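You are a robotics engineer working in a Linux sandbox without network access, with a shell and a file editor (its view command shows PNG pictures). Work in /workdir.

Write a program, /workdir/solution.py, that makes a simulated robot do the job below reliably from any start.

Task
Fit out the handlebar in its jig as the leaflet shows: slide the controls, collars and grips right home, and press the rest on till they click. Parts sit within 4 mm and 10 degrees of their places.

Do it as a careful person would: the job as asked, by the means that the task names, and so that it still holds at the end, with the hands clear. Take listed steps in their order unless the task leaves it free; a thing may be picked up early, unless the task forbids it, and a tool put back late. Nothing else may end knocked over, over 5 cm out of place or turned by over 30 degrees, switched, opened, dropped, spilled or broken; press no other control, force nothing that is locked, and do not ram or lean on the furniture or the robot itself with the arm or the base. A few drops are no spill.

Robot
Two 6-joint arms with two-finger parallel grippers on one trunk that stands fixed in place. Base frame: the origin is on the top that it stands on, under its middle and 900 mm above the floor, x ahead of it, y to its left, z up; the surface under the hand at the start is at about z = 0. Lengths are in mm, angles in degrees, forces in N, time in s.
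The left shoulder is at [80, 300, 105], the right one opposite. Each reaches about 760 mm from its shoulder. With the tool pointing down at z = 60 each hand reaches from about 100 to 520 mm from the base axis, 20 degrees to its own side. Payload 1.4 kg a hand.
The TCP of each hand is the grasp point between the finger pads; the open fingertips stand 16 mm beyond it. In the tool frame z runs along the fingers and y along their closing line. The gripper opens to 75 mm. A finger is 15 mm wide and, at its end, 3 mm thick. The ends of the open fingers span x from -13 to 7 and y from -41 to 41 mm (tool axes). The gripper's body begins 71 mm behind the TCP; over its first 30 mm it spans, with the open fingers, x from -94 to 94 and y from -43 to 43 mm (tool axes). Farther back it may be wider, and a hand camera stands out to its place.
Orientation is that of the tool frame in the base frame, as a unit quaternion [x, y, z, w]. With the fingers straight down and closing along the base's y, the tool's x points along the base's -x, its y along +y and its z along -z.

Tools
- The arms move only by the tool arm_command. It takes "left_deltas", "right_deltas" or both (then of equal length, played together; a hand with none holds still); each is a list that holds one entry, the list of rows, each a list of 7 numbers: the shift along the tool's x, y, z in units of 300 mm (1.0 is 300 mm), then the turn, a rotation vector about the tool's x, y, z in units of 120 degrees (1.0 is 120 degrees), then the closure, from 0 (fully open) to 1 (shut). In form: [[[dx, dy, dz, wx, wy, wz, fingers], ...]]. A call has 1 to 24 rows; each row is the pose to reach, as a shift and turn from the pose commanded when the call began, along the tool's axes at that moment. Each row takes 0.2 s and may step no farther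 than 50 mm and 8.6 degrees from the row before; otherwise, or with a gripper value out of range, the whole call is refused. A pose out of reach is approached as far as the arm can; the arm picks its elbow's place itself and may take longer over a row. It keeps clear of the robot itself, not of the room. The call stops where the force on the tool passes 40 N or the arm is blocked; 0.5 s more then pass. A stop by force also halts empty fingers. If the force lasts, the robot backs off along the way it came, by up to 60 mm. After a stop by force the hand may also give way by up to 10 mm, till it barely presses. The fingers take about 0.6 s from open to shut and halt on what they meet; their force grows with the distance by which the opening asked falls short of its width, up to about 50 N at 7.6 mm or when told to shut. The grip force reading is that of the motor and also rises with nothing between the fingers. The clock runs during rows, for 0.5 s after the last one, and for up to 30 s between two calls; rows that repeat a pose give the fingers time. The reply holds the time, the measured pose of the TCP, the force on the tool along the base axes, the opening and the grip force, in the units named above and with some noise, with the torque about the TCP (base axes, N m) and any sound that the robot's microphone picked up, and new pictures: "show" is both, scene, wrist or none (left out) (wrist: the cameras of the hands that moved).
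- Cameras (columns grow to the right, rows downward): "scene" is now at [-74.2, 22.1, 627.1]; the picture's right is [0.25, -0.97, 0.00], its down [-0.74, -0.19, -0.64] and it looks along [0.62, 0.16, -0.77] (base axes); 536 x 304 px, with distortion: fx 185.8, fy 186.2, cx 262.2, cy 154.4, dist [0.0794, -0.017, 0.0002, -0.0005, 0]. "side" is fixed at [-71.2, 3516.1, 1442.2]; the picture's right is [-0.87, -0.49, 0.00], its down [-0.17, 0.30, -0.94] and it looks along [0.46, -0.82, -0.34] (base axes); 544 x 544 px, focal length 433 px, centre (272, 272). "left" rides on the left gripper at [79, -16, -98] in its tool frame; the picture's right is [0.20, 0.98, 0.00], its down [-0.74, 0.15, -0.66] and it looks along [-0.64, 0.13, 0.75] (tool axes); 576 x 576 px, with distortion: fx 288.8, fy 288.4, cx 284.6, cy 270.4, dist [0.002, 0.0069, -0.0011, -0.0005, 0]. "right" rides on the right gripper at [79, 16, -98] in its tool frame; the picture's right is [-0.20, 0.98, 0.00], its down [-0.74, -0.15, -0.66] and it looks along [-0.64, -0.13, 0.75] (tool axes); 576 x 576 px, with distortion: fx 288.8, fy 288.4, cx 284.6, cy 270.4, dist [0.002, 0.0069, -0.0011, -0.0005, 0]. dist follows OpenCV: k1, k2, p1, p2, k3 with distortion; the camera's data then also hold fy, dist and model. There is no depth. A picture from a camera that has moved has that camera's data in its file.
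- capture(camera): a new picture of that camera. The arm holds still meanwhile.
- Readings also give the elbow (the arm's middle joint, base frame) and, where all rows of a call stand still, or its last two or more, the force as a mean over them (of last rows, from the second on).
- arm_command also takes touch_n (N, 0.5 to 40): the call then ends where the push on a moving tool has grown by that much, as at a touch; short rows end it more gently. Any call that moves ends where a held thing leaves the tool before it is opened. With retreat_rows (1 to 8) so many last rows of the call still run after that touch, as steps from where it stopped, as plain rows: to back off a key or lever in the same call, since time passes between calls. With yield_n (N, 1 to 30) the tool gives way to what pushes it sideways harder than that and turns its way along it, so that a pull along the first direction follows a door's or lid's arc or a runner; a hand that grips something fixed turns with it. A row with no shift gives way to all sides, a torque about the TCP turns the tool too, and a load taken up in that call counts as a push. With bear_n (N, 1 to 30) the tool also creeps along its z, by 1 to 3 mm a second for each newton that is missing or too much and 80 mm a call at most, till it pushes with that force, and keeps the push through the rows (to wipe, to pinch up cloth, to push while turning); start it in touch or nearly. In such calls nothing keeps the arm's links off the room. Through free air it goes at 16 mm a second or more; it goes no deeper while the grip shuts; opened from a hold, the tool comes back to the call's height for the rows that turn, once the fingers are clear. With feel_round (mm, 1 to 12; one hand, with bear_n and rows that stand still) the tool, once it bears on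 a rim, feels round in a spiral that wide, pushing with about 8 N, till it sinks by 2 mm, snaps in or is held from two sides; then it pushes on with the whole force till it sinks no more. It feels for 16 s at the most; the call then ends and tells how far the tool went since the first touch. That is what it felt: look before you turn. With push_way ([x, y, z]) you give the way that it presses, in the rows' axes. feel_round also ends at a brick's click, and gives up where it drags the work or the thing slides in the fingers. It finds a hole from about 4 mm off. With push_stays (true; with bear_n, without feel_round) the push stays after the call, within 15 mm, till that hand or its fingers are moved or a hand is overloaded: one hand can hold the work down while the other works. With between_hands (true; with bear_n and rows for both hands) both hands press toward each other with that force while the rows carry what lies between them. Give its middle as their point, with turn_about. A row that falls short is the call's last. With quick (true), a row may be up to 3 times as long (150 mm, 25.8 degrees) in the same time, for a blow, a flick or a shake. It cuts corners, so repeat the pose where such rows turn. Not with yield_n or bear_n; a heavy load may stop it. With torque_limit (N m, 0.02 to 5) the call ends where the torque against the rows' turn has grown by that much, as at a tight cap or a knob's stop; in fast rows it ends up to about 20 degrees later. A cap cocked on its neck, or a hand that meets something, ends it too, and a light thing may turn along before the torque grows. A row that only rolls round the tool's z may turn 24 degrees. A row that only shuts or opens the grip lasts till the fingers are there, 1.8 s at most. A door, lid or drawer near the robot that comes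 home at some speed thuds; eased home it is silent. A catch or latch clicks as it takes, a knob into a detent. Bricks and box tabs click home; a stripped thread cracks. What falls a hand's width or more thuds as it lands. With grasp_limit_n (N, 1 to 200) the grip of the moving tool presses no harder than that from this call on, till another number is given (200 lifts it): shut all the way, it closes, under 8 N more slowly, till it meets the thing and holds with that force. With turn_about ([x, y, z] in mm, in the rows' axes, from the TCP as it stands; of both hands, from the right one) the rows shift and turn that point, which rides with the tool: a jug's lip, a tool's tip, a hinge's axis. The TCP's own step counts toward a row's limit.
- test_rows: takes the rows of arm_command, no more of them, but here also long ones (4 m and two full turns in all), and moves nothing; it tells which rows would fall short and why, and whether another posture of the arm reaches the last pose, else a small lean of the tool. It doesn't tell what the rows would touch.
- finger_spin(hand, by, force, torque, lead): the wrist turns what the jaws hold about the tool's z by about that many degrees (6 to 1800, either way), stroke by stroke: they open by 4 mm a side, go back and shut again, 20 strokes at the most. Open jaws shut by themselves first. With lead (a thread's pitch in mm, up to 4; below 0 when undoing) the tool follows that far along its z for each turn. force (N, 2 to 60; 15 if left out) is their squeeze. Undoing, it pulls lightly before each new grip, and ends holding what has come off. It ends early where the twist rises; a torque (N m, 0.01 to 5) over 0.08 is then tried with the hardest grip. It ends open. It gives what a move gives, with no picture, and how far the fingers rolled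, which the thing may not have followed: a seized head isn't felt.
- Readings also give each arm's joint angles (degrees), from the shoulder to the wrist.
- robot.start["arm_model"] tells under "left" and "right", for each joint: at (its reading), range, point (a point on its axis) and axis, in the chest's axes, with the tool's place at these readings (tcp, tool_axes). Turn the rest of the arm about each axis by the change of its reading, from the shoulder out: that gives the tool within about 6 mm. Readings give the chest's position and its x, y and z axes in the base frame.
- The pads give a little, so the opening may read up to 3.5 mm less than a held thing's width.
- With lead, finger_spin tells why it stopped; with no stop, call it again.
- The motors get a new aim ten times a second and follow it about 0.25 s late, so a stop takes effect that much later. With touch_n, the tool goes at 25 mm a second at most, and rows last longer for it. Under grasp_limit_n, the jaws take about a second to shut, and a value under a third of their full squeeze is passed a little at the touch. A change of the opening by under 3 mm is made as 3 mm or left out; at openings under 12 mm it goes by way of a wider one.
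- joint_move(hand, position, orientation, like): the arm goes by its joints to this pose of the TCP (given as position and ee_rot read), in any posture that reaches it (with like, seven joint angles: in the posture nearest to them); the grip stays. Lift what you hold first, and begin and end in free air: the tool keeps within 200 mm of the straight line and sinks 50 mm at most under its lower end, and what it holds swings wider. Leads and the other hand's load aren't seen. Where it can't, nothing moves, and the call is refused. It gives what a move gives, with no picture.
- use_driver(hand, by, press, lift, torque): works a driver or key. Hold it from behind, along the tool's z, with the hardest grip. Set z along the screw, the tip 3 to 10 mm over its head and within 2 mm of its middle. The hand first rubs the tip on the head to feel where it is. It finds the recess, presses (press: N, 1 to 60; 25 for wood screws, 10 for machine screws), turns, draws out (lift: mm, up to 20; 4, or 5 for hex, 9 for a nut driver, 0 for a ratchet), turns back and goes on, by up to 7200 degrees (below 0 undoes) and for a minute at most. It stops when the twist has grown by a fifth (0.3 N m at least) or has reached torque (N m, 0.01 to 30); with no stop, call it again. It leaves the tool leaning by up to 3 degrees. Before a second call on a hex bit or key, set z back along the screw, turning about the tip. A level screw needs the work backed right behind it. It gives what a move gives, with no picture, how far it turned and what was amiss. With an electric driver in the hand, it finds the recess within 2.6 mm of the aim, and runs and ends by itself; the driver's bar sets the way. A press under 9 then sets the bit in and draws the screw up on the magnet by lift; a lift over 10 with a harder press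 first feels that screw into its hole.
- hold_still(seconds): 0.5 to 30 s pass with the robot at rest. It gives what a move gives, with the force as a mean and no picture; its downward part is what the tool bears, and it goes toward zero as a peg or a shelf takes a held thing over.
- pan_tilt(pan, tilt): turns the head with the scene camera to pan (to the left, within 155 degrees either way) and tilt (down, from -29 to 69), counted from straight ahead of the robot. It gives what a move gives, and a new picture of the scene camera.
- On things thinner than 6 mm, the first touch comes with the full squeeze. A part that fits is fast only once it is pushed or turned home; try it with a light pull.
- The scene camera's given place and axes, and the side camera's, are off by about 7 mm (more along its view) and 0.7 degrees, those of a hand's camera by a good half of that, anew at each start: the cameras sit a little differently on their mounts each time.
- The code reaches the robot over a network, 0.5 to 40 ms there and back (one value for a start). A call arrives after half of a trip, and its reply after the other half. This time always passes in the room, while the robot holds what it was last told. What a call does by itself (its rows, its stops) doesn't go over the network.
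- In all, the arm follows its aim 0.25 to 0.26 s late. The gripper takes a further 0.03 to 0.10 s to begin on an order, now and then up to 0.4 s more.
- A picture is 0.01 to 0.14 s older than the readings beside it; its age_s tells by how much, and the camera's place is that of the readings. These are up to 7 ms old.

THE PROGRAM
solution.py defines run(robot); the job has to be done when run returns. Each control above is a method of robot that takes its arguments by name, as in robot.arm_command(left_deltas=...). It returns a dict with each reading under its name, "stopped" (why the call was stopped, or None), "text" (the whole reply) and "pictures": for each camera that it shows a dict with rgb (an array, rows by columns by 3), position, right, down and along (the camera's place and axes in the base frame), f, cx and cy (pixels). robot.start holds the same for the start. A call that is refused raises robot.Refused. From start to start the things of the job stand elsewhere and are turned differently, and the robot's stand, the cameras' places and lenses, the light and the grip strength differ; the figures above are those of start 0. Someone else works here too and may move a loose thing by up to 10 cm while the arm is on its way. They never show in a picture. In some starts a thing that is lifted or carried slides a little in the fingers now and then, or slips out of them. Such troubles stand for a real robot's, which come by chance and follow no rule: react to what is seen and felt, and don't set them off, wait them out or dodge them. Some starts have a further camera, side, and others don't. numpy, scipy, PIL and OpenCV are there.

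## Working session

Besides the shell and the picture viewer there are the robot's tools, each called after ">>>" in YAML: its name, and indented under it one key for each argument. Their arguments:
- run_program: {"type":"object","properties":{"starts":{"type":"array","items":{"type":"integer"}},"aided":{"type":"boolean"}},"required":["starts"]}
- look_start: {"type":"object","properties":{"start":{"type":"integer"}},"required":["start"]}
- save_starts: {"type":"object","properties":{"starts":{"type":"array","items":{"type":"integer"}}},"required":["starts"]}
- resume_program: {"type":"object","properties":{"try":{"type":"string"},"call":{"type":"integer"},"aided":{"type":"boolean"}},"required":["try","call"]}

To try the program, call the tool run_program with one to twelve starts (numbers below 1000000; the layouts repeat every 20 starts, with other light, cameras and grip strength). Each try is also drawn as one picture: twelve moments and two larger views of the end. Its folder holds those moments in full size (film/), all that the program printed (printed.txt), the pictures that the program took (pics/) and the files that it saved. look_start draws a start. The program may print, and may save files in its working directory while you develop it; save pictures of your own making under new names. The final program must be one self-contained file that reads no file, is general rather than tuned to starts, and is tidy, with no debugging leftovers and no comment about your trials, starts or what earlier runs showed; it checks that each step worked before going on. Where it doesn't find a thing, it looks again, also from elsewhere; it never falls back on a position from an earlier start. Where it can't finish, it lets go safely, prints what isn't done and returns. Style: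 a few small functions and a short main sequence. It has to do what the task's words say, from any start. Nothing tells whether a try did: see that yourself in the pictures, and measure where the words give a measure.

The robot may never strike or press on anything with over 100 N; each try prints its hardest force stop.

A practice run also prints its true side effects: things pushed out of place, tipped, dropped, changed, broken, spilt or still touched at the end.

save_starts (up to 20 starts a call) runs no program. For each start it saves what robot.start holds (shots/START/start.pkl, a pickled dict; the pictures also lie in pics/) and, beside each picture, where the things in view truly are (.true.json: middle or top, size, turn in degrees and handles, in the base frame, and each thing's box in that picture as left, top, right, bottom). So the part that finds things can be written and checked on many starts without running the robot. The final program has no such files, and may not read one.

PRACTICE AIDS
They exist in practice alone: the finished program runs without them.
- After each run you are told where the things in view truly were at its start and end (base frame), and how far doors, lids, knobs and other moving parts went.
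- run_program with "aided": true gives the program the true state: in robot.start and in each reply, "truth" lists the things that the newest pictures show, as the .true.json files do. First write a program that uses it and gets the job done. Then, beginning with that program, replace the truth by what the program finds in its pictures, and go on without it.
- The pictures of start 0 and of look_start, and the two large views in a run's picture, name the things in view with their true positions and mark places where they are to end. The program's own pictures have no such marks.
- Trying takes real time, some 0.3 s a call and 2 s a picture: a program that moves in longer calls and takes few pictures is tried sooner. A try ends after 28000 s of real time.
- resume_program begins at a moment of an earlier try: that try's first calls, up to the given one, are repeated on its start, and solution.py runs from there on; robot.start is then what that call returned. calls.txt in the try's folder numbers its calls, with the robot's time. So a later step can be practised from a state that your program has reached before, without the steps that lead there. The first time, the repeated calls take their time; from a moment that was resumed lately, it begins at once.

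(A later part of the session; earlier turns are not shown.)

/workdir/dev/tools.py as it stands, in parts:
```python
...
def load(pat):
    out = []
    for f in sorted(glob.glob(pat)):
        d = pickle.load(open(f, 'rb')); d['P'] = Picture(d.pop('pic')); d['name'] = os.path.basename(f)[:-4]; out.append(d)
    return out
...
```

```bash
cd /workdir; cat dev/vis.py; cat dev/tools.py; cat dev/model1.py
```

```text
import numpy as np, cv2
from scipy.spatial.transform import Rotation
np.set_printoptions(precision=2, suppress=True, linewidth=200)
def expm(w): return cv2.Rodrigues(np.asarray(w, float))[0]
def logm(R): return Rotation.from_matrix(R[:3, :3]).as_rotvec()
def pose(p=(0, 0, 0), R=np.eye(3)):
    T = np.eye(4); T[:3, :3], T[:3, 3] = R, p
    return T
def turn(axis, deg): return pose(R=expm(np.eye(3)['xyz'.index(axis)] * np.radians(deg)))
def twist(v): return pose(v[:3], expm(v[3:]))
def untwist(T): return np.r_[T[:3, 3], logm(T)]
def carry(T, P): return np.asarray(P) @ T[:3, :3].T + T[:3, 3]
inv = np.linalg.inv
def unit(v): return v / (np.linalg.norm(v, axis=-1, keepdims=True) + 1e-12)

def loft(rings, at=(0, 0, 0), axis='z'):
    """Quads of a solid through stacked outlines, and its edges with the two quads that meet there."""
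    P = np.roll(np.array(rings, float), {'z': 0, 'x': 1, 'y': 2}[axis], axis=2) + at
    Q = np.roll(P, -1, axis=1)
    quads = np.stack([P[:-1], Q[:-1], Q[1:], P[1:]], 2)
    n = np.arange(quads[..., 0, 0].size).reshape(quads.shape[:2])
    edges = np.r_[np.stack([P[1:-1], Q[1:-1]], 2).reshape(-1, 2, 3), np.stack([P[:-1], P[1:]], 2).reshape(-1, 2, 3)]
    sides = np.r_[np.c_[n[:-1].ravel(), n[1:].ravel()], np.c_[np.roll(n, 1, 1).ravel(), n.ravel()]]
    return quads.reshape(-1, 4, 3), edges, sides
def lathe(profile, at=(0, 0, 0), axis='z', n=28, flat=np.inf):
    a = np.arange(n) * 2 * np.pi / n
    return loft([np.c_[np.minimum(r * np.cos(a), flat), r * np.sin(a), np.full(n, h)] for r, h in profile], at, axis)
def oblong(profile, at=(0, 0, 0), axis='z'):
    return loft([[(a, b, h), (-a, b, h), (-a, -b, h), (a, -b, h)] for a, b, h in profile], at, axis)
def box(x, y, z):
    a, b = (x[1] - x[0]) / 2, (y[1] - y[0]) / 2
    return oblong([(0, 0, z[0]), (a, b, z[0]), (a, b, z[1]), (0, 0, z[1])], (np.mean(x), np.mean(y), 0))
def rbox(x, y, z, r):
    a, b = (x[1] - x[0]) / 2 - r, (y[1] - y[0]) / 2 - r
    t = np.radians([0, 30, 60, 90]); ring = lambda k, rr, h: [(k*a*sx + rr*np.cos(u + q*np.pi/2), k*b*sy + rr*np.sin(u + q*np.pi/2), h) for q, (sx, sy) in enumerate([(1, 1), (-1, 1), (-1, -1), (1, -1)]) for u in t]
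    rings = [ring(0, 0, z[0])] + [ring(1, r*np.sin(u), z[0] + r - r*np.cos(u)) for u in t] + [ring(1, r*np.cos(u), z[1] - r + r*np.sin(u)) for u in t] + [ring(0, 0, z[1])]
    return loft(rings, (np.mean(x), np.mean(y), 0))
def rod(a, b, r):
    a, b = np.array(a, float), np.array(b, float); L = np.linalg.norm(b - a)
    q, e, s = lathe([(0, 0), (r, 0), (r, L), (0, L)], n=12)
    T = pose(a, Rotation.align_vectors([b - a], [[0, 0, 1]])[0].as_matrix())
    return carry(T, q), carry(T, e), s
class Shape:
    def __init__(s, *solids):
        first = np.cumsum([0] + [len(q) for q, _, _ in solids])
        s.quads = np.concatenate([q for q, _, _ in solids]); s.edges = np.concatenate([e for _, e, _ in solids])
        s.sides = np.concatenate([k + f for (_, _, k), f in zip(solids, first)])
        s.normals = unit(np.cross(s.quads[:, 2] - s.quads[:, 0], s.quads[:, 3] - s.quads[:, 1]))
        s.real = (np.linalg.norm(s.normals[s.sides], axis=2) > 0.5).all(1) & (np.linalg.norm(s.edges[:, 0] - s.edges[:, 1], axis=1) > 1e-6)
        s.sharp = (s.normals[s.sides[:, 0]] * s.normals[s.sides[:, 1]]).sum(1) < 0.8
    def facing(s, eye): return ((eye - s.quads[:, 0]) * s.normals).sum(1) > 1e-6
    def outline(s, eye, step):
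        front = s.facing(eye)[s.sides]
        rim = front[:, 0] != front[:, 1]
        k = np.flatnonzero(s.real & (rim | (s.sharp & front.all(1))))
        a, b = s.edges[k, 0], s.edges[k, 1]
        L = np.cumsum(np.r_[0, np.linalg.norm(np.cross(unit(a - eye), unit(b - eye)), axis=1)])
        t = np.interp(np.arange(step / 2, L[-1], step), L, np.arange(len(L))); i = t.astype(int)
        t, near = t - i, np.linalg.norm(a - eye, axis=1)[i] / np.linalg.norm(b - eye, axis=1)[i]
        return k[i], t * near / (1 - t + t * near), rim[k[i]]
    def points(s, k, t): return s.edges[k, 0] + t[:, None] * (s.edges[k, 1] - s.edges[k, 0]), unit(s.edges[k, 1] - s.edges[k, 0])
def hidden(P, blockers):
    """Which points (camera axes) lie behind one of the shapes (with their poses in camera axes)."""
    out = np.zeros(len(P), bool); d = unit(P)
    for shape, T in blockers:
        front = shape.facing(inv(T)[:3, 3]); Q = carry(T, shape.quads[front]); n = shape.normals[front] @ T[:3, :3].T
        if not len(Q): continue
        mid = unit(Q.mean((0, 1))); c = (unit(Q) @ mid).min()
        near = np.flatnonzero(~out & ((d @ mid >= c) | (c < 0.1)))
        if not len(near): continue
        p = P[near].astype(np.float32)
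        behind = p @ n.T.astype(np.float32) < ((n * Q[:, 0]).sum(1) - 0.15).astype(np.float32)
        for e in range(4): behind &= p @ np.cross(Q[:, e], Q[:, (e + 1) % 4]).T.astype(np.float32) <= 0
        out[near] = behind.any(1)
    return out
class Picture:
    def __init__(s, pic):
        s.f = np.array([pic['f'], pic.get('fy', pic['f'])]); s.c = np.array([pic['cx'], pic['cy']]) - 0.5
        K = np.array([[s.f[0], 0, s.c[0]], [0, s.f[1], s.c[1]], [0, 0, 1]]); size = pic['rgb'].shape[1::-1]
        maps = cv2.initUndistortRectifyMap(K, np.array(pic.get('dist', np.zeros(5))), None, K, size, cv2.CV_32FC1)
        s.rgb = cv2.remap(pic['rgb'], *maps, cv2.INTER_CUBIC, borderMode=cv2.BORDER_REPLICATE)
        g = cv2.GaussianBlur(np.sqrt(s.rgb.astype(np.float32) + 10), (0, 0), 0.7)
        s.gx, s.gy = cv2.Scharr(g, -1, 1, 0) / 32, cv2.Scharr(g, -1, 0, 1) / 32
        s.T = pose(pic['position'], Rotation.from_matrix(np.c_[pic['right'], pic['down'], pic['along']]).as_matrix())
    def project(s, P): return P[..., :2] / np.maximum(P[..., 2:], 1e-3) * s.f + s.c
    def inside(s, P):
        u = s.project(P); return (P[:, 2] > 30) & (u > 5).all(1) & (u < np.array(s.rgb.shape[1::-1]) - 6).all(1)
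    def across(s, P, D):
        t = unit((D[:, :2] * P[:, 2:] - P[:, :2] * D[:, 2:]) * s.f); return np.c_[-t[:, 1], t[:, 0]]
    def contrast(s, u, n):
        """Strength of the edge across n at the places u (points x places x 2)."""
        u = np.ascontiguousarray(u, np.float32)
        gx, gy = (cv2.remap(g, u, None, cv2.INTER_LINEAR) for g in (s.gx, s.gy))
        a, b = n[:, 0, None, None].astype(np.float32), n[:, 1, None, None].astype(np.float32)
        return np.maximum(np.linalg.norm(gx * a + gy * b, axis=2) - np.linalg.norm(gx * b - gy * a, axis=2), 0)
    def nearest_edge(s, u, n, reach):
        d = np.arange(-np.ceil(reach) - 1, np.ceil(reach) + 1.1, 1.0)
        g = s.contrast(u[:, None] + d[:, None] * n[:, None], n)
        l, m, r = g[:, :-2], g[:, 1:-1], g[:, 2:]
        off = d[1:-1] + (l - r) / np.minimum(2 * (l - 2 * m + r), -1e-9)
        merit = ((m >= l) & (m > r)) * np.sqrt(m) * np.exp(-np.minimum(np.abs(off) / reach, 9) ** 2)
        i = np.arange(len(u)), merit.argmax(1)
        return np.where(merit[i] > 0, off[i], 0), np.where(merit[i] > 0, m[i], 0)
    def jacobian(s, P, n):
        a = n * s.f / P[:, 2:]; return np.c_[a, -(a * P[:, :2]).sum(1) / P[:, 2]]
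from vis import *
import pickle, glob, os
def samples(pic, Tc, things, step=4, blockers=()):
    """Visible outline samples: list of (thing index, edge, t, rim)."""
    C = inv(Tc); placed = [(s, C @ T) for s, T in things]; out = []
    for i, (s, T) in enumerate(placed):
        k, t, rim = s.outline(inv(T)[:3, 3], step / pic.f[0]); P = carry(T, s.points(k, t)[0]); ok = pic.inside(P)
        if getattr(pic, 'mask', None) is not None:
            u = pic.project(P[ok]).astype(int); ok[ok] = ~pic.mask[u[:, 1], u[:, 0]]
        if ok.any():
            ok[ok] = ~hidden(P[ok], placed + list(blockers))
            if ok.any(): out.append((i, k[ok], t[ok], rim[ok]))
    return out
def world(things, smp):
    PD = [things[i][0].points(k, t) for i, k, t, _ in smp]
    return np.concatenate([carry(things[s[0]][1], p) for s, (p, d) in zip(smp, PD)]), np.concatenate([d @ things[s[0]][1][:3, :3].T for s, (p, d) in zip(smp, PD)])
def draw(pic, Tc, things, sc=2, step=2, blockers=()):
    im = cv2.resize((255*(pic.rgb[..., ::-1]/255.)**0.8).astype(np.uint8), None, fx=sc, fy=sc, interpolation=cv2.INTER_CUBIC)
    smp = samples(pic, Tc, things, step, blockers)
    if smp:
        for u in (pic.project(carry(inv(Tc), world(things, smp)[0])) + 0.5) * sc - 0.5: cv2.circle(im, tuple(np.round(u*16).astype(int).tolist()), 10, (255, 0, 255), -1, cv2.LINE_AA, 4)
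    return im
def coarse(pic, Tc, things, span=40):
    smp = samples(pic, Tc, things, 5)
    if not smp: return Tc, 0
    W, D = world(things, smp); best = (-1, Tc)
    g = np.arange(-span, span + 1, 2.0); sh = np.stack(np.meshgrid(g, g), -1).reshape(-1, 2)
    for roll in (-4, -2, 0, 2, 4):
        T = Tc @ turn('z', roll); P = carry(inv(T), W); n = pic.across(P, D @ T[:3, :3])
        w = np.c_[-sh[:, 1], sh[:, 0]] / pic.f[0]
        Ps = P[:, None] + np.cross(np.c_[w, np.zeros(len(w))][None], P[:, None])
        sc = np.minimum(pic.contrast(pic.project(Ps), n), 0.6).mean(0); sc = cv2.GaussianBlur(sc.reshape(len(g), -1), (0, 0), 0.8).ravel(); j = sc.argmax()
        if sc[j] > best[0]: best = (sc[j], T @ twist(np.r_[0, 0, 0, -w[j], 0]))
    return best[1], best[0]
def fitcam(pic, Tc, things, prior=None, sig=(5, 0.05), reaches=(8, 6, 4, 3, 2, 1.5, 1.5)):
    prior = Tc if prior is None else prior; Wp = np.diag(np.repeat(1/np.array(sig)**2, 3))
    for it, reach in enumerate(reaches):
        if it % 3 == 0:
            smp = samples(pic, Tc, things)
            if not smp: return Tc, 0, 0, Wp
            W, D = world(things, smp)
        P = carry(inv(Tc), W); n = pic.across(P, D @ Tc[:3, :3]); u = pic.project(P)
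        off, g = pic.nearest_edge(u, n, reach); u1 = u + off[:, None] * n
        for _ in range(3):
            P = carry(inv(Tc), W); r = ((u1 - pic.project(P)) * n).sum(1); a = pic.jacobian(P, n); J = -np.c_[a, np.cross(P, a)]
            w = np.minimum(g / 0.3, 1) / (1 + (r / (reach / 3)) ** 2) / 4
            H = J.T @ (J * w[:, None]) + Wp
            Tc = Tc @ twist(np.linalg.solve(H, J.T @ (w * r) + Wp @ untwist(inv(Tc) @ prior)))
    return Tc, ((np.abs(r) < 1) & (g > 0.1)).mean(), len(r), H
def load(pat):
    out = []
    for f in sorted(glob.glob(pat)):
        d = pickle.load(open(f, 'rb')); d['P'] = Picture(d.pop('pic')); d['name'] = os.path.basename(f)[:-4]; out.append(d)
    return out
def open_masks(V):
    for side in ('left', 'right'):
        vs = [v for v in V if v['side'] == side and v['op'] > 73]
        m = np.percentile(np.array([v['P'].rgb[..., 1] for v in vs]), 75, axis=0) < 85
        m = cv2.morphologyEx(m.astype(np.uint8), cv2.MORPH_CLOSE, np.ones((9, 9))); m[:195] = 0; m[400:] = 1
        m = cv2.dilate(m, np.ones((9, 9))) > 0
        for v in vs: v['P'].mask = m
from vis import *
P0 = dict(jx=250, jy=67, jz=98, jyaw=0, bar_r=11, bar_flat=9, bar_L=212, plug_r0=9.5, plug_r1=8, plug_L=215, slv_r=16, slv_L=56,
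  bx0=-60, bx1=36, by=33, bz0=-17, bz1=13, br=3, pk_x=0, pk_a=28.5, pk_b=23.5, pk_w=3, pk_z=18, ks_x=-47, ks_ro=10, ks_ri=7.5, ks_z=18,
  px0=36, px1=80, py=55, pz0=-16, pz1=-10, ss_x=65, ss_y=42, ss_ro=10, ss_ri=7.5, ss_z=-5, ls_x=65, ls_a=12, ls_b=10, ls_w=2.5, ls_z=-5, g_a=8, g_x=0, g_p=4, g_w=1.1,
  ring_ro=16, ring_ri=12, ring_flat=10, col_w=5, col_ri=12, col_ro=16, cap_w=7, cap_ro=16, cap_ri=12, cap_d=0, cap_c=1, grip_w=50, grip_ro=16.2, grip_ri=12.5, grip_rm=16.2,
  d_a=25, d_b=20, d_h=14, d_sa=22, d_sb=17, d_g0=-20, d_g1=-12, d_gb=15, c_a=32, c_b=27, c_h=17, c_ia=23, c_ib=18, k_r=7, k_h=15, k_c=1, s_rb=7, s_hb=6, s_r=10, s_h1=15, s_h=23,
  t_w=9, t_x0=-36, t_z0=-8, t_z1=-2, t_b=8, f_a=8, f_b=7, w_w=9, w_x0=-25, w_x1=-13, w_z0=-6, w_z1=15, w_b=9, w_kx0=-23.5, w_kx1=-15.5, w_kb=6, w_kz=19,
  b_w=7, b_z0=19, b_r=19, b_z1=24, b_z=33, b_lx=-27, b_lb=4, b_lz0=14, b_lz1=18, l_r=16, l_x0=-16.5, l_r0=12, l_x1=-12.5, l_x2=14, l_x3=16.5, l_r3=14,
  h_w=9, h_x1=42, h_b=7, h_z0=-5, h_z1=7, h_r=4, h_ax=38, h_bx=48, h_by=35, h_cx=44, h_cy=65, h_dx=48, h_dy=104, h_z=2, h_ay=3)
W0 = [('collar',(240,308,28)),('collar',(240,-204,28)),('cap',(240,356,28)),('capR',(240,-252,28)),('grip',(382,358,28.5)),('grip',(382,-254,28.5)),('display',(378,158,12)),('cover',(308,-276,12)),
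         ('key',(360,-174,12)),('signal',(336,-142,12)),('signal',(388,-142,12)),('throttle',(320,-200,38)),('switch',(385.5,102,38)),('brake',(290.5,292.5,38)),('bell',(378,212,38)),('lamp',(379,267,35))]
for i,(k,p) in enumerate(W0):
    for a,v in zip('xyz',p): P0[f'o{i}{a}']=v
def ring(w, ro, ri, flat=np.inf):
    a = np.arange(28) * 2 * np.pi / 28
    return loft([np.c_[np.minimum(r*np.cos(a), f), r*np.sin(a), np.full(28, h)] for r, h, f in [(ri,-w,flat),(ro,-w,99),(ro,w,99),(ri,w,flat),(ri,-w,flat),(ro,-w,99)]], axis='y')
def wall(a, b, w, z0, z1, at): return oblong([(a,b,z0),(a,b,z1),(a-w,b-w,z1),(a-w,b-w,z0)], at)
def cup(ro, ri, z0, z1, at): return lathe([(ro,z0),(ro,z1),(ri,z1),(ri,z0)], at)
def patch(x, y, z): return box(x, y, (z-1, z+0.02))
def shapes(P):
    class p: pass
    p.__dict__; [setattr(p, k, v) for k, v in P.items()]
    S = {}
    S['jig'] = lambda: Shape(lathe([(0,-p.bar_L),(p.bar_r,-p.bar_L),(p.bar_r,p.bar_L),(0,p.bar_L)], axis='y', flat=p.bar_flat, n=40) if 0 else
        loft([np.c_[r*np.cos(a), r*np.sin(a), np.full(len(a), h)] for a in [np.linspace(np.arccos(p.bar_flat/p.bar_r), 2*np.pi-np.arccos(p.bar_flat/p.bar_r), 28)] for r, h in [(0,-p.bar_L),(p.bar_r,-p.bar_L),(p.bar_r,p.bar_L),(0,p.bar_L)]], axis='y'),
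        lathe([(0,-p.plug_L),(p.plug_r1,-p.plug_L),(p.plug_r0,-p.bar_L),(0,-p.bar_L+0.1)], axis='y'), lathe([(0,p.bar_L-0.1),(p.plug_r0,p.bar_L),(p.plug_r1,p.plug_L),(0,p.plug_L)], axis='y'),
        lathe([(0,-p.slv_L),(p.slv_r,-p.slv_L),(p.slv_r,-p.by),(0,-p.by)], axis='y'), lathe([(0,p.by),(p.slv_r,p.by),(p.slv_r,p.slv_L),(0,p.slv_L)], axis='y'), rbox((p.bx0,p.bx1),(-p.by,p.by),(p.bz0,p.bz1),p.br),
        wall(p.pk_a,p.pk_b,p.pk_w,p.bz1,p.pk_z,(p.pk_x,0,0)), cup(p.ks_ro,p.ks_ri,p.bz1,p.ks_z,(p.ks_x,0,0)), rbox((p.px0,p.px1),(-p.py,p.py),(p.pz0,p.pz1),1.5),
        cup(p.ss_ro,p.ss_ri,p.pz1,p.ss_z,(p.ss_x,p.ss_y,0)), cup(p.ss_ro,p.ss_ri,p.pz1,p.ss_z,(p.ss_x,-p.ss_y,0)), wall(p.ls_a,p.ls_b,p.ls_w,p.pz1,p.ls_z,(p.ls_x,0,0)),
        *[patch((p.g_x-p.g_a,p.g_x+p.g_a),(k*p.g_p-p.g_w,k*p.g_p+p.g_w),p.bz1+0.2) for k in (-1.5,-0.5,0.5,1.5)])
    S['collar'] = lambda: Shape(ring(p.col_w, p.col_ro, p.col_ri))
    S['cap'] = lambda: Shape(lathe([(0,p.cap_d),(p.cap_ri,p.cap_d),(p.cap_ri,-p.cap_w),(p.cap_ro,-p.cap_w),(p.cap_ro,p.cap_w-p.cap_c),(p.cap_ro-p.cap_c,p.cap_w),(0,p.cap_w)], axis='y'))
    S['capR'] = S['cap']
    S['grip'] = lambda: Shape(lathe([(p.grip_ri,-p.grip_w),(p.grip_ro,-p.grip_w),(p.grip_ro,7-p.grip_w),(p.grip_rm,9-p.grip_w),(p.grip_rm,p.grip_w-9),(p.grip_ro,p.grip_w-7),(p.grip_ro,p.grip_w),(p.grip_ri,p.grip_w),(p.grip_ri,-p.grip_w),(p.grip_ro,-p.grip_w)], axis='y'))
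    S['display'] = lambda: Shape(box((-p.d_a,p.d_a),(-p.d_b,p.d_b),(0,p.d_h)), patch((-p.d_sa,p.d_sa),(-p.d_sb,p.d_sb),p.d_h), patch((p.d_g0,p.d_g1),(-p.d_gb,p.d_gb),p.d_h+0.05))
    S['cover'] = lambda: Shape(oblong([(0,0,0),(p.c_a,p.c_b,0),(p.c_a,p.c_b,p.c_h),(p.c_ia,p.c_ib,p.c_h),(p.c_ia,p.c_ib,p.c_h-2),(0,0,p.c_h-2)]))
    S['key'] = lambda: Shape(lathe([(0,0),(p.k_r,0),(p.k_r,p.k_h-p.k_c),(p.k_r-p.k_c,p.k_h),(0,p.k_h)]))
    S['signal'] = lambda: Shape(lathe([(0,0),(p.s_rb,0),(p.s_rb,p.s_hb),(p.s_r,p.s_hb)]+[(p.s_r*np.cos(a),p.s_h1+(p.s_h-p.s_h1)*np.sin(a)) for a in np.linspace(0,np.pi/2,6)]))
    foot = lambda z=-26: box((-p.f_a,p.f_a),(-p.f_b,p.f_b),(z,-14.5))
    R = lambda w: ring(w, p.ring_ro, p.ring_ri, p.ring_flat)
    S['throttle'] = lambda: Shape(R(p.t_w), box((p.t_x0,-14.5),(-p.t_b,p.t_b),(p.t_z0,p.t_z1)))
    S['switch'] = lambda: Shape(R(p.w_w), box((p.w_x0,p.w_x1),(-p.w_b,p.w_b),(p.w_z0,p.w_z1)), box((p.w_kx0,p.w_kx1),(-p.w_kb,p.w_kb),(p.w_z1,p.w_kz)))
    S['brake'] = lambda: Shape(R(p.h_w), box((14.5,p.h_x1),(-p.h_b,p.h_b),(p.h_z0,p.h_z1)), *[rod(a,b,p.h_r) for q in [[(p.h_ax,p.h_ay,p.h_z),(p.h_bx,p.h_by,p.h_z),(p.h_cx,p.h_cy,p.h_z),(p.h_dx,p.h_dy,p.h_z)]] for a,b in zip(q,q[1:])])
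    S['bell'] = lambda: Shape(R(p.b_w), lathe([(0,p.b_z0),(p.b_r,p.b_z0)]+[(p.b_r*np.cos(a),p.b_z1+(p.b_z-p.b_z1)*np.sin(a)) for a in np.linspace(0,np.pi/2,7)]), box((p.b_lx,-10),(-p.b_lb,p.b_lb),(p.b_lz0,p.b_lz1)))
    S['lamp'] = lambda: Shape(lathe([(0,p.l_x0),(p.l_r0,p.l_x0),(p.l_r,p.l_x1),(p.l_r,p.l_x2),(p.l_r3,p.l_x3),(0,p.l_x3)], axis='x'))
    return S
NAMES=[k for k,_ in W0]+['jig']
def thing(P, i):
    k=NAMES[i]; S=shapes(P)
    if k=='jig': return S[k](), pose((P['jx'],P['jy'],P['jz']))@turn('z',P['jyaw'])
    return S[k](), pose([P[f'o{i}{a}'] for a in 'xyz'])@turn('z',180*(k=='capR'))
def things(P): return [thing(P,i) for i in range(len(NAMES))]
```

```bash
cd /workdir; cat dev/fing.py; cat dev/view.py dev/crop.py; cat dev/ex2.py; cat dev/t6.py dev/t7.py; python -c "
import pickle
P=pickle.load(open('dev/ba3.pkl','rb'))
print(type(P), [type(x) for x in P])
print({k:round(float(v),1) for k,v in P[0].items()})
print(pickle.load(open('dev/fing.pkl','rb')))
"; ls start0/pics runs/002_start1 runs/002_start1/*
```

```text
from tools import *
F0=dict(a0=-2.5,b0=2.5,t0=2,i0=0, z1=-2,a1=-13,b1=5,t1=5,i1=0, a2=-42,b2=8,t2=18,i2=1, a3=-52,b3=9,t3=23,i3=2)
def fshape(P):
    return Shape(loft([[(0,0,-60)]*4]+[[(P['b%d'%i],P['i%d'%i]+P['t%d'%i],z),(P['a%d'%i],P['i%d'%i]+P['t%d'%i],z),(P['a%d'%i],P['i%d'%i],z),(P['b%d'%i],P['i%d'%i],z)] for i,z in [(3,-60),(2,-45),(1,P['z1']),(0,16)]]+[[(0,1,16)]*4]))
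def mirror(s):
    import copy; m=copy.copy(s); k=np.array([1,-1,1]); m.quads=(s.quads*k)[:,::-1]; m.edges=s.edges*k; m.normals=s.normals*k; return m
def fthings(P,op): s=fshape(P); return [(s,pose((0,op/2,0))),(mirror(s),pose((0,-op/2,0)))]
if __name__=='__main__':
    G=[]
    for run in ['005_start0','005_start3']:
        for sd in 'lr':
            V=load(f'../runs/{run}/g{sd}*.pkl'); M=inv(pose(V[0]['p'],V[0]['R']))@V[0]['P'].T; G.append(dict(V=V,T=M,prior=M,sig=(4,0.006)))
    for i in range(20):
        st=pickle.load(open(f'../shots/{i}/start.pkl','rb'))
        for side in ['left','right']:
            p=Picture(st['pictures'][side]); M=inv(pose(st[side+'_position'],Rotation.from_quat(st[side+'_ee_rot']).as_matrix()))@p.T
            G.append(dict(V=[dict(P=p,op=st[side+'_opening'])],T=M,prior=M,sig=(4,0.006)))
    for i in range(8):
        o=load(f'../runs/006_start0/o{i}.pkl')[0]; l=pickle.load(open(f'../runs/006_start0/p{i}.pkl','rb')); M=inv(pose(l['p'],l['R']))@o['P'].T
        G.append(dict(V=[dict(P=o['P'],op=l['op'])],T=M,prior=M,sig=(20,0.05),other=1))
    P=dict(F0); names=list(P)
    def smp(v,T,P):
        th=fthings(P,v['op']); out=[]
        for i,k,t,rim in samples(v['P'],T,th,3):
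            ok=(th[i][0].points(k,t)[0][:,2]>-56)&rim; out.append((i,k[ok],t[ok],rim[ok]))
        return th,out
    def shift(g,span):
        v=g['V'][0]; th,s=smp(v,g['T'],P); W,D=world(th,s); X=carry(inv(g['T']),W); n=v['P'].across(X,D@g['T'][:3,:3]); a=np.arange(-span,span+.1,0.7 if span<15 else 1.5)
        sh=np.stack(np.meshgrid(a,a,np.arange(-span,span+.1,span/4)),-1).reshape(-1,3); sc=np.concatenate([np.minimum(v['P'].contrast(v['P'].project(X[:,None]-c),n),1.0).mean(0) for c in np.array_split(sh,8)])
        g['T']=g['T']@pose(sh[sc.argmax()])
    for it,reach in enumerate([10,8,8,6,6,5,4,4,3,3,2,2,2,2,2,2]):
        if it in (0,6):
            for g in G: g['T']=g['prior']; shift(g,36 if 'other' in g else 10)
        H=np.diag([1/5.**2]*len(names)); b=H@np.array([F0[k]-P[k] for k in names]); keep=[]
        for g in G:
            Wp=np.diag(np.repeat(1/np.array(g['sig'])**2,3)); A=Wp.copy(); c=Wp@untwist(inv(g['T'])@g['prior']); B=np.zeros((6,len(names))); T=g['T']; qs=[]
            for v in g['V']:
                pic=v['P']; th,s=smp(v,T,P); W,D=world(th,s); X=carry(inv(T),W); n=pic.across(X,D@T[:3,:3]); r,gr=pic.nearest_edge(pic.project(X),n,reach); a=pic.jacobian(X,n); Jc=-np.c_[a,np.cross(X,a)]
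                Jp=np.array([((world(fthings({**P,k:P[k]+0.01},v['op']),s)[0]-W)*100*(a@T[:3,:3].T)).sum(1) for k in names]).T
                w=np.minimum(gr/0.5,1)/(1+(r/(reach/3))**2)/4; A+=Jc.T@(Jc*w[:,None]); B+=Jc.T@(Jp*w[:,None]); c+=Jc.T@(w*r); H+=Jp.T@(Jp*w[:,None]); b+=Jp.T@(w*r); qs.append(((abs(r)<1)&(gr>0.1)).mean())
            Ai=inv(A); H-=B.T@Ai@B; b-=B.T@Ai@c; keep.append((Ai,B,c)); g['q']=np.mean(qs)
        x=np.linalg.solve(H,b)
        for k,d in zip(names,x): P[k]+=d
        for g,(Ai,B,c) in zip(G,keep): g['T']=g['T']@twist(Ai@(c-B@x))
    print({k:round(float(v),1) for k,v in P.items()}); print(np.array([g['q'] for g in G]))
    d=np.array([np.r_[g['T'][:3,3]-g['prior'][:3,3],np.degrees(logm(g['T']@inv(g['prior'])))] for g in G]); print(d[:12]); print(d[4:44].mean(0),d[4:44].std(0))
    pickle.dump(P,open('fing.pkl','wb'))
    ims=[draw(g['V'][k]['P'],g['T'],fthings(P,g['V'][k]['op']),1.4,3)[250:600,50:750] for g,k in [(G[0],0),(G[1],3)]]+[draw(g['V'][0]['P'],g['T'],fthings(P,g['V'][0]['op']),2.5,3)[0:350*2,400:1100][::-1,::-1] for g in (G[45],G[47])]
    cv2.imwrite('o.png',np.hstack([np.vstack(ims[:2]),ims[2],ims[3]])[:, :1800])
#!/usr/bin/env python3
# view.py out scale cols file[:x0,y0,x1,y1] ...   (pictures turned by 180 unless NOROT=1; crop in raw px)
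import sys, cv2, numpy as np, os
out, sc, cols = sys.argv[1], float(sys.argv[2]), int(sys.argv[3])
ims=[]
for a in sys.argv[4:]:
    f,*c=a.split(':'); im=cv2.imread(f)
    if c: x0,y0,x1,y1=map(int,c[0].split(',')); im=im[y0:y1,x0:x1]
    im=cv2.resize(im,None,fx=sc,fy=sc,interpolation=cv2.INTER_CUBIC if sc>1 else cv2.INTER_AREA)
    if not os.environ.get('NOROT'): im=im[::-1,::-1].copy()
    cv2.putText(im,os.path.basename(f)[:14],(3,14),0,0.5,(0,255,255),1)
    ims.append(im)
H=max(i.shape[0] for i in ims); W=max(i.shape[1] for i in ims)
ims=[cv2.copyMakeBorder(i,0,H-i.shape[0],0,W-i.shape[1],0) for i in ims]
while len(ims)%cols: ims.append(np.zeros_like(ims[0]))
cv2.imwrite(out,np.vstack([np.hstack(ims[r:r+cols]) for r in range(0,len(ims),cols)]))
import pickle,glob,cv2,os,sys,numpy as np
# crop.py out x,y,z half_mm n [glob]: crops round a world point in the best views
def camof(d):
    if 'Rc' in d: return d['Rc'],d['pc']
    p=d['pic']; return np.array([p['right'],p['down'],p['along']]).T,np.array(p['position'])
def crops(X,half,n,pat,size=280):
    out=[]
    for f in sorted(glob.glob(pat)):
        d=pickle.load(open(f,'rb')); R,t=camof(d); c=R.T@(X-t)
        if c[2]<20: continue
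        u=288.6*c[:2]/c[2]+[284.6,270.4]; r=int(288.6*half/c[2])
        if not(r*0.5<u[0]<576-r*0.5 and r*0.3<u[1]<215): continue
        out.append((c[2],f,d,u,r,(X-t)/np.linalg.norm(X-t)))
    out.sort(key=lambda o:o[0]); sel=[out[0]]
    while len(sel)<min(n,len(out)):
        sel.append(max(out,key=lambda o:min(np.linalg.norm(o[5]-s[5]) for s in sel)/o[0]**1.0))
    ims=[]
    for z,f,d,u,r,_ in sel:
        s=size/2/r; M=np.array([[-s,0,size/2+s*u[0]],[0,-s,size/2+s*u[1]]])
        im=cv2.warpAffine(d['pic']['rgb'][...,::-1].copy(),M,(size,size),flags=cv2.INTER_CUBIC)
        im=(255*(im/255.)**0.75).astype(np.uint8)
        cv2.putText(im,os.path.basename(f)[:-4],(3,14),0,0.5,(0,255,255),1); ims.append(im)
    while len(ims)<n: ims.append(np.zeros_like(ims[0]))
    return np.hstack(ims)
if __name__=='__main__':
    rows=[]
    for a in sys.argv[2:]:
        v=list(map(float,a.split(','))); rows.append(crops(np.array(v[:3]),v[3],6,os.environ.get('PAT','/workdir/runs/004_start0/[lr][0-9][0-9].pkl')))
    cv2.imwrite(sys.argv[1],np.vstack(rows))
def views(A):
    sg = 1 if A.side == 'left' else -1
    T = {'left': [([300, 340, 30], 190), ([380, 330, 30], 190), ([378, 230, 30], 190), ([378, 140, 30], 190), ([240, 330, 30], 180), ([270, 230, 70], 170), ([280, 130, 70], 180), ([240, 60, 95], 180), ([320, 60, 90], 180)],
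         'right': [([380, -250, 30], 180), ([310, -240, 25], 180), ([350, -160, 25], 180), ([240, -230, 30], 180), ([270, -130, 70], 170), ([280, -20, 70], 180), ([240, 50, 95], 180), ([320, 50, 90], 180), ([380, 100, 30], 220)]}[A.side]
    out = []
    for yaw, pitch in [(0, 0), (0, 30), (-80*sg, 0), (-70*sg, 35), (70*sg, 0), (60*sg, 35)]:
        for t, dist in (T if len(out) % 2 else T[::-1]):
            done = False
            for extra in (0, 20, 40):
                for lean in (0, 8, 16, 24):
                    R = A.lean(t, ori(yaw, pitch), lean); p = A.aim(t, R, dist + extra)
                    zmin = 125 if abs(p[1]-52) < 130 else 105 if p[1] > -190 else 85
                    q = A.k.ik(p, R)
                    if A.k.margin(q) > 4 and p[2] > zmin and p[0] < 385 and not done:
                        out.append((p, R)); done = True
    return out
def run(robot):
    for side in ['left', 'right']:
        A = Arm(robot, side); home = A.cp.copy(), A.cR.copy()
        for i, (p, R) in enumerate(views(A)):
            if np.linalg.norm(p - A.cp) > 130 and min(p[2], A.cp[2]) < 135:
                for pp, RR in [(A.cp, A.cR), (p, R)]:
                    pp = np.array([pp[0], pp[1], max(pp[2], 140)])
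                    for lean in (0, 5, 10, 15, 20, 30):
                        R2 = A.lean(pp, RR, lean)
                        if A.k.margin(A.k.ik(pp, R2)) > 4: break
                    A.go(pp, R2)
            A.go(p, R); A.show(i); A.snap(f'{side[0]}{i:02d}')
        A.go([home[0][0], home[0][1], 160], A.lean(home[0], home[1], 20))
        pickle.dump(A.log, open(f'log_{side}.pkl', 'wb'))
from tools import *; from scipy.optimize import least_squares
import lib0
st=pickle.load(open('../shots/0/start.pkl','rb')); C=pickle.load(open('cams3.pkl','rb'))
for side in ['left','right']:
    k=lib0.Kin(st,side); cs=[c for c in C if c['side']==side]
    log=pickle.load(open(f'../runs/004_start0/log_{side}.pkl','rb')); lq=np.array([l['q'] for l in log])
    for c in cs:
        d=pickle.load(open(f"../runs/004_start0/{c['name']}.pkl",'rb')); c['qq']=d['q']; c['M']=inv(pose(d['p'],d['R']))@c['Tr']; i=np.argmin(np.abs(lq-d['q']).sum(1)); c['mv']=np.degrees(lq[i]-lq[i-1]); c['lag']=np.degrees(log[i]['qc']-lq[i])
    M=twist(np.mean([untwist(c['M']) for c in cs],0)); cs=[c for c in cs if c['q']>0.6]
    for c in cs:
        Tt=c['Tr']@inv(M); c['qq']=k.ik(Tt[:3,3],Tt[:3,:3],c['qq'])
    def dq(x):
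        out=[]
        for c in cs:
            Tt=c['T']@inv(M@twist(np.r_[x[:3],np.radians(x[3:6])])); out.append(np.degrees(k.ik(Tt[:3,3],Tt[:3,:3],c['qq'])-c['qq']))
        return np.array(out)
    def regress(E,show=False):
        out=[]
        for j in range(6):
            g=[];
            for c in cs:
                p,R,J=k.fk(c['qq']); g.append([J[2,j]/300,np.cross(J[3:,j],R[:,2])[2],np.cross(J[3:,j],R[:,0])[2]])
            A=np.c_[np.ones(len(cs)),np.tanh(np.array([c['mv'][j] for c in cs])/2),g]; co=np.linalg.solve(A.T@A+1e-3*np.eye(5),A.T@E[:,j]); out.append(A@co-E[:,j])
            if show: print(side,j,'std',E[:,j].std().round(2),co,'res',out[-1].std().round(2))
        return np.array(out).T
    s=least_squares(lambda x:np.r_[(regress(dq(x))*[3,3,3,2,2,1]).ravel(),x[:3]/4,x[3:]/0.5],np.zeros(6),diff_step=1e-2,x_scale=1,loss='soft_l1',jac=lambda x:np.array([(f(x+0.05*e)-f(x))/0.05 for f in [lambda x:np.r_[(regress(dq(x))*[3,3,3,2,2,1]).ravel(),x[:3]/4,x[3:]/0.5]] for e in np.eye(6)]).T,max_nfev=8)
    print('mount',s.x); E=dq(s.x); regress(E,True)
    for c,e in list(zip(cs,E))[:20]: print(c['name'],e,c['mv'].round(0))
from tools import *; from scipy.optimize import least_squares
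import lib0
st=pickle.load(open('../shots/0/start.pkl','rb')); C=pickle.load(open('cams3.pkl','rb'))
for side in ['left','right']:
    k=lib0.Kin(st,side); cs=[c for c in C if c['side']==side]
    log=pickle.load(open(f'../runs/004_start0/log_{side}.pkl','rb')); lq=np.array([l['q'] for l in log])
    for c in cs:
        d=pickle.load(open(f"../runs/004_start0/{c['name']}.pkl",'rb')); c['qq']=d['q']; c['M']=inv(pose(d['p'],d['R']))@c['Tr']; c['i']=np.argmin(np.abs(lq-d['q']).sum(1))
    M=twist(np.mean([untwist(c['M']) for c in cs],0)); cs=[c for c in cs if c['q']>0.66]
    for c in cs:
        Tt=c['Tr']@inv(M); c['qq']=k.ik(Tt[:3,3],Tt[:3,:3],c['qq']); p,R,J=k.fk(c['qq'])
        S=np.zeros((6,6)); Rc=c['Tr'][:3,:3]; r=c['Tr'][:3,3]-p
        c['Jc']=np.vstack([Rc.T@(J[:3]+np.cross(J[3:].T,r).T),Rc.T@J[3:]])*np.pi/180
        c['B']=np.block([[Rc.T,Rc.T@np.cross(np.eye(3),c['Tr'][:3,3]-k.pt[0]).T*np.pi/180],[np.zeros((3,3)),Rc.T*np.pi/180]])
        c['g']=J[2]/300-0.3*np.cross(J[3:].T,R[:,2])[:,2]; c['e']=untwist(inv(c['Tr'])@c['T']); c['J']=J; c['R']=R; c['p']=p
    b=np.radians([0.6,0.4,0.4,0.5,0.6,1.2]); pl=[np.zeros(6)]
    for a0,a1 in zip(np.vstack([k.at,lq]),lq): pl.append(np.clip(pl[-1]-(a1-a0),-b,b))
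    D=np.diag([1,1,1,np.pi/180,np.pi/180,np.pi/180])
    F={'off':lambda c:c['Jc']*3,'mount':lambda c:D*[4,4,4,.5,.5,.5],'play':lambda c:c['Jc']*(pl[c['i']+1]/b)*0.7,'base':lambda c:c['B']*[5,5,5,1,1,1],'grav':lambda c:c['Jc']*c['g']*2,'gain':lambda c:c['Jc']*(c['qq']-k.at)*2,'mrot':lambda c:D[:,3:]*3,
       'harm':lambda c:np.c_[c['Jc']*np.sin(2*c['qq']),c['Jc']*np.cos(2*c['qq'])]*0.5}
    for use in [['off','mount','play'],['off','mount','play','base'],['off','mount','play','grav'],['off','mount','play','gain'],['off','mount','play','mrot'],['off','mount','play','base','grav'],['off','mount','play','base','grav','gain','harm']]:
        W=np.array([1,1,1,57.3*3,57.3*3,57.3*3])
        A=np.vstack([np.hstack([F[u](c) for u in use])*W[:,None] for c in cs]); y=np.concatenate([c['e']*W for c in cs])
        x=np.linalg.solve(A.T@A+np.eye(A.shape[1]),A.T@y); r=(A@x-y).reshape(-1,6)
        print(side,use,r.std(0)/[1,1,1,3,3,3]); 
        if len(use) in(4,5) and 'base' in use: print(x.reshape(-1,6))
<class 'tuple'> [<class 'dict'>, <class 'dict'>]
{'jx': 250.2, 'jy': 69.9, 'jz': 94.1, 'jyaw': -0.0, 'bar_r': 11.0, 'bar_flat': 8.5, 'bar_L': 208.1, 'plug_r0': 9.3, 'plug_r1': 8.1, 'plug_L': 210.1, 'slv_r': 14.9, 'slv_L': 56.0, 'bx0': -51.5, 'bx1': 41.9, 'by': 34.1, 'bz0': -19.3, 'bz1': 11.9, 'br': 2.0, 'pk_x': 6.1, 'pk_a': 28.1, 'pk_b': 23.1, 'pk_w': 2.2, 'pk_z': 16.3, 'ks_x': -40.0, 'ks_ro': 9.7, 'ks_ri': 7.8, 'ks_z': 16.3, 'px0': 42.1, 'px1': 82.0, 'py': 54.0, 'pz0': -9.5, 'pz1': -4.5, 'ss_x': 66.6, 'ss_y': 42.0, 'ss_ro': 9.6, 'ss_ri': 7.6, 'ss_z': -0.8, 'ls_x': 67.1, 'ls_a': 10.2, 'ls_b': 10.2, 'ls_w': 2.4, 'ls_z': 0.3, 'g_a': 6.3, 'g_x': 6.0, 'g_p': 4.0, 'g_w': 1.1, 'ring_ro': 15.7, 'ring_ri': 12.5, 'ring_flat': 10.3, 'col_w': 4.9, 'col_ri': 12.3, 'col_ro': 15.7, 'cap_w': 7.0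, 'cap_ro': 15.7, 'cap_ri': 12.5, 'cap_d': -0.1, 'cap_c': 1.9, 'grip_w': 49.8, 'grip_ro': 16.3, 'grip_ri': 12.6, 'grip_rm': 16.2, 'd_a': 24.8, 'd_b': 19.9, 'd_h': 13.2, 'd_sa': 21.7, 'd_sb': 16.8, 'd_g0': -19.7, 'd_g1': -13.5, 'd_gb': 15.3, 'c_a': 31.9, 'c_b': 26.9, 'c_h': 16.2, 'c_ia': 23.0, 'c_ib': 18.1, 'k_r': 6.9, 'k_h': 14.5, 'k_c': 1.4, 's_rb': 9.0, 's_hb': 5.5, 's_r': 9.7, 's_h1': 16.9, 's_h': 23.1, 't_w': 8.9, 't_x0': -35.7, 't_z0': -8.8, 't_z1': -3.8, 't_b': 7.9, 'f_a': 8.0, 'f_b': 7.0, 'w_w': 9.0, 'w_x0': -24.1, 'w_x1': -12.9, 'w_z0': -3.2, 'w_z1': 13.6, 'w_b': 8.4, 'w_kx0': -24.0, 'w_kx1': -13.9, 'w_kb': 6.1, 'w_kz': 18.6, 'b_w': 8.8, 'b_z0': 18.4, 'b_r': 18.6, 'b_z1': 23.9, 'b_z': 34.5, 'b_lx': -26.8, 'b_lb': 3.9, 'b_lz0': 11.8, 'b_lz1': 14.6, 'l_r': 15.8, 'l_x0': -16.8, 'l_r0': 11.8, 'l_x1': -12.8, 'l_x2': 14.1, 'l_x3': 14.9, 'l_r3': 11.8, 'h_w': 9.0, 'h_x1': 41.9, 'h_b': 7.0, 'h_z0': -5.9, 'h_z1': 4.6, 'h_r': 4.1, 'h_ax': 36.3, 'h_bx': 45.2, 'h_by': 31.4, 'h_cx': 40.1, 'h_cy': 69.2, 'h_dx': 42.1, 'h_dy': 104.0, 'h_z': 1.6, 'h_ay': 2.6, 'o0x': 240.0, 'o0y': 308.2, 'o0z': 28.0, 'o1x': 240.0, 'o1y': -204.0, 'o1z': 27.9, 'o2x': 240.0, 'o2y': 356.2, 'o2z': 28.0, 'o3x': 240.0, 'o3y': -252.0, 'o3z': 27.8, 'o4x': 382.0, 'o4y': 357.9, 'o4z': 28.2, 'o5x': 382.0, 'o5y': -253.9, 'o5z': 28.1, 'o6x': 378.1, 'o6y': 158.0, 'o6z': 12.6, 'o7x': 308.0, 'o7y': -276.1, 'o7z': 12.4, 'o8x': 360.0, 'o8y': -174.1, 'o8z': 12.3, 'o9x': 336.0, 'o9y': -142.1, 'o9z': 12.1, 'o10x': 388.0, 'o10y': -142.1, 'o10z': 12.0, 'o11x': 320.1, 'o11y': -200.0, 'o11z': 38.0, 'o12x': 385.9, 'o12y': 102.0, 'o12z': 37.8, 'o13x': 290.2, 'o13y': 292.2, 'o13z': 38.1, 'o14x': 378.0, 'o14y': 212.1, 'o14z': 37.9, 'o15x': 378.9, 'o15y': 267.0, 'o15z': 34.9}
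{'a0': np.float64(-5.419928705398249), 'b0': np.float64(6.704746252429344), 't0': np.float64(2.5915670356054403), 'i0': np.float64(-0.12570024361849502), 'z1': np.float64(-10.313445033991487), 'a1': np.float64(-28.62042272948175), 'b1': np.float64(6.313148339605526), 't1': np.float64(6.720222097635152), 'i1': np.float64(0.7607413339069806), 'a2': np.float64(-60.29161312787322), 'b2': np.float64(6.329377722523839), 't2': np.float64(19.047956774849975), 'i2': np.float64(3.0829793320362784), 'a3': np.float64(-54.384020213664165), 'b3': np.float64(-4.025171592599802), 't3': np.float64(34.289440638363004), 'i3': np.float64(1.0961289463485249)}
runs/002_start1:
pics

runs/002_start1/pics:
000_left.json
000_left.png
000_right.json
000_right.png
000_scene.json
000_scene.png
000_side.json
000_side.png

start0/pics:
000_left.json
000_left.png
000_right.json
000_right.png
000_scene.json
000_scene.png
000_side.json
000_side.png
```

View /workdir/start0/pics/000_scene.png

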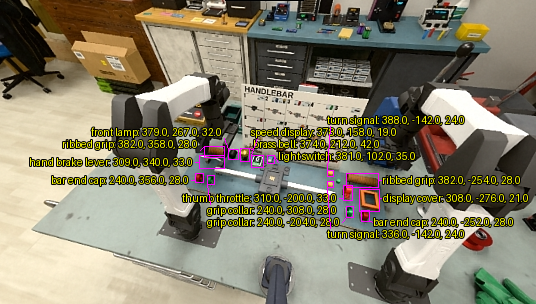

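```bash
cd /workdir; ls dev/sv | head -120 | tr '\n' ' '; ls runs/003_start0 runs/003_start0/pics | head -60; cat shots/0/pics/000_left.true.json | head -c 2500; python dev/view.py dev/o.png 0.8 4 shots/0/pics/000_left.png shots/0/pics/000_right.png shots/4/pics/000_left.png shots/4/pics/000_right.png shots/7/pics/000_left.png shots/7/pics/000_right.png shots/13/pics/000_left.png shots/13/pics/000_right.png
```

```text
l00.png l01.png l02.png l03.png l04.png l05.png l06.png l07.png l08.png l09.png l10.png l11.png l12.png l13.png l14.png l15.png l16.png l17.png l18.png l19.png l20.png l21.png l22.png l23.png l24.png l25.png l26.png l27.png l28.png l29.png l30.png l31.png l32.png l33.png l34.png l35.png l36.png l37.png l38.png l39.png l40.png l41.png l42.png l43.png l44.png l45.png l46.png l47.png l48.png l49.png l50.png r00.png r01.png r02.png r03.png r04.png r05.png r06.png r07.png r08.png r09.png r10.png r11.png r12.png r13.png r14.png r15.png r16.png r17.png r18.png r19.png r20.png r21.png r22.png r23.png r24.png r25.png r26.png r27.png r28.png r29.png r30.png r31.png r32.png r33.png r34.png r35.png r36.png r37.png r38.png r39.png r40.png r41.png r42.png r43.png r44.png r45.png r46.png r47.png runs/003_start0:
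calls.txt
film
film.png
pics
printed.txt
solution.py
v00.pkl
v01.pkl
v02.pkl
v03.pkl
v04.pkl
v05.pkl
v06.pkl
v07.pkl
v08.pkl
v09.pkl
v10.pkl
v11.pkl
v12.pkl
v13.pkl
v14.pkl
v15.pkl

runs/003_start0/pics:
000_left.json
000_left.png
000_right.json
000_right.png
000_scene.json
000_scene.png
000_side.json
000_side.png
003_left.json
003_left.png
005_left.json
005_left.png
007_left.json
007_left.png
010_left.json
010_left.png
012_left.json
012_left.png
014_left.json
014_left.png
016_left.json
016_left.png
018_left.json
018_left.png
021_left.json
021_left.png
023_left.json
023_left.png
026_right.json
026_right.png
029_right.json
029_right.png
031_right.json
031_right.png
033_right.json
{"time_s": 0.0, "things": [{"name": "brass bell", "centre": [374.0, 212.0, 42.0], "size": [38.0, 46.0, 61.0], "yaw": -90.0, "tilt": 0, "foot_top_z": [12.0, 73.0], "box": [138, 235, 188, 283]}, {"name": "hand brake lever", "centre": [309.0, 340.0, 33.0], "size": [113.0, 69.0, 42.0], "yaw": -90.0, "tilt": 0, "foot_top_z": [12.0, 54.0], "box": [266, 141, 412, 251]}, {"name": "light switch", "centre": [381.0, 102.0, 35.0], "size": [18.0, 41.0, 45.0], "yaw": -90.0, "tilt": 0, "foot_top_z": [12.0, 57.0], "box": [-3, 218, 67, 269]}, {"name": "thumb throttle", "centre": [310.0, -200.0, 33.0], "size": [18.0, 52.0, 42.0], "yaw": -90.0, "tilt": 0, "foot_top_z": [12.0, 54.0]}, {"name": "grip collar", "centre": [240.0, 308.0, 28.0], "size": [32.0, 32.0, 10.0], "yaw": 162.0, "tilt": 90, "foot_top_z": [12.0, 44.0], "box": [311, 45, 342, 114]}, {"name": "ribbed grip", "centre": [382.0, 358.0, 28.0], "size": [33.0, 33.0, 100.0], "yaw": 180.0, "tilt": 90, "foot_top_z": [12.0, 45.0], "box": [285, 251, 404, 301]}, {"name": "grip collar", "centre": [240.0, -204.0, 28.0], "size": [32.0, 32.0, 10.0], "yaw": -5.0, "tilt":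 90, "foot_top_z": [12.0, 44.0]}, {"name": "ribbed grip", "centre": [382.0, -254.0, 28.0], "size": [33.0, 33.0, 100.0], "yaw": -180.0, "tilt": 90, "foot_top_z": [12.0, 45.0]}, {"name": "bar end cap", "centre": [240.0, 356.0, 28.0], "size": [32.0, 32.0, 14.0], "yaw": 174.0, "tilt": 90, "foot_top_z": [12.0, 44.0], "box": [382, 60, 430, 127]}, {"name": "bar end cap", "centre": [240.0, -252.0, 28.0], "size": [32.0, 32.0, 14.0], "yaw": 174.0, "tilt": 90, "foot_top_z": [12.0, 44.0]}, {"name": "speed display", "centre": [378.0, 158.0, 19.0], "size": [40.0, 50.0, 14.0], "yaw": -90.0, "tilt": 0, "foot_top_z": [12.0, 26.0], "box": [81, 204, 147, 265]}, {"name": "display cover", "centre": [308.0, -276.0, 21.0], "size": [54.0, 64.0, 17.0], "yaw": -90.0, "tilt": 0, "foot_top_z": [12.0, 29.0]}, {"name": "power key", "centre": [360.0, -174.0, 20.0], "size": [14.0, 14.0, 15.0], "yaw": -90.0, "tilt": 0, "foot_top_z": [12.0, 27.0]}, {"name": "front lamp", "centre": [379.0, 267.0, 32.0], "size": [32.0, 33.0, 39.0], "yaw": -90.0, "tilt": 0, "foot_top_z": [12.0, 51.0], "box": [222, 241, 261, 292]}, {"name": "turn signal", "centre": [336.0, -142.0, 24.0], "size": [20.0, 20.0, 23.0], "yaw": -90.0, "tilt": 0, "foot_top_z": [12.0, 35.0]}, {"name": "turn signal", "centre": [388.0, -142.0, 24.0], "size": [20.0, 20.0, 23.0], "yaw": -90.0, "tilt": 0, "foot_top_z": [12.0, 35.0]}]}
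```

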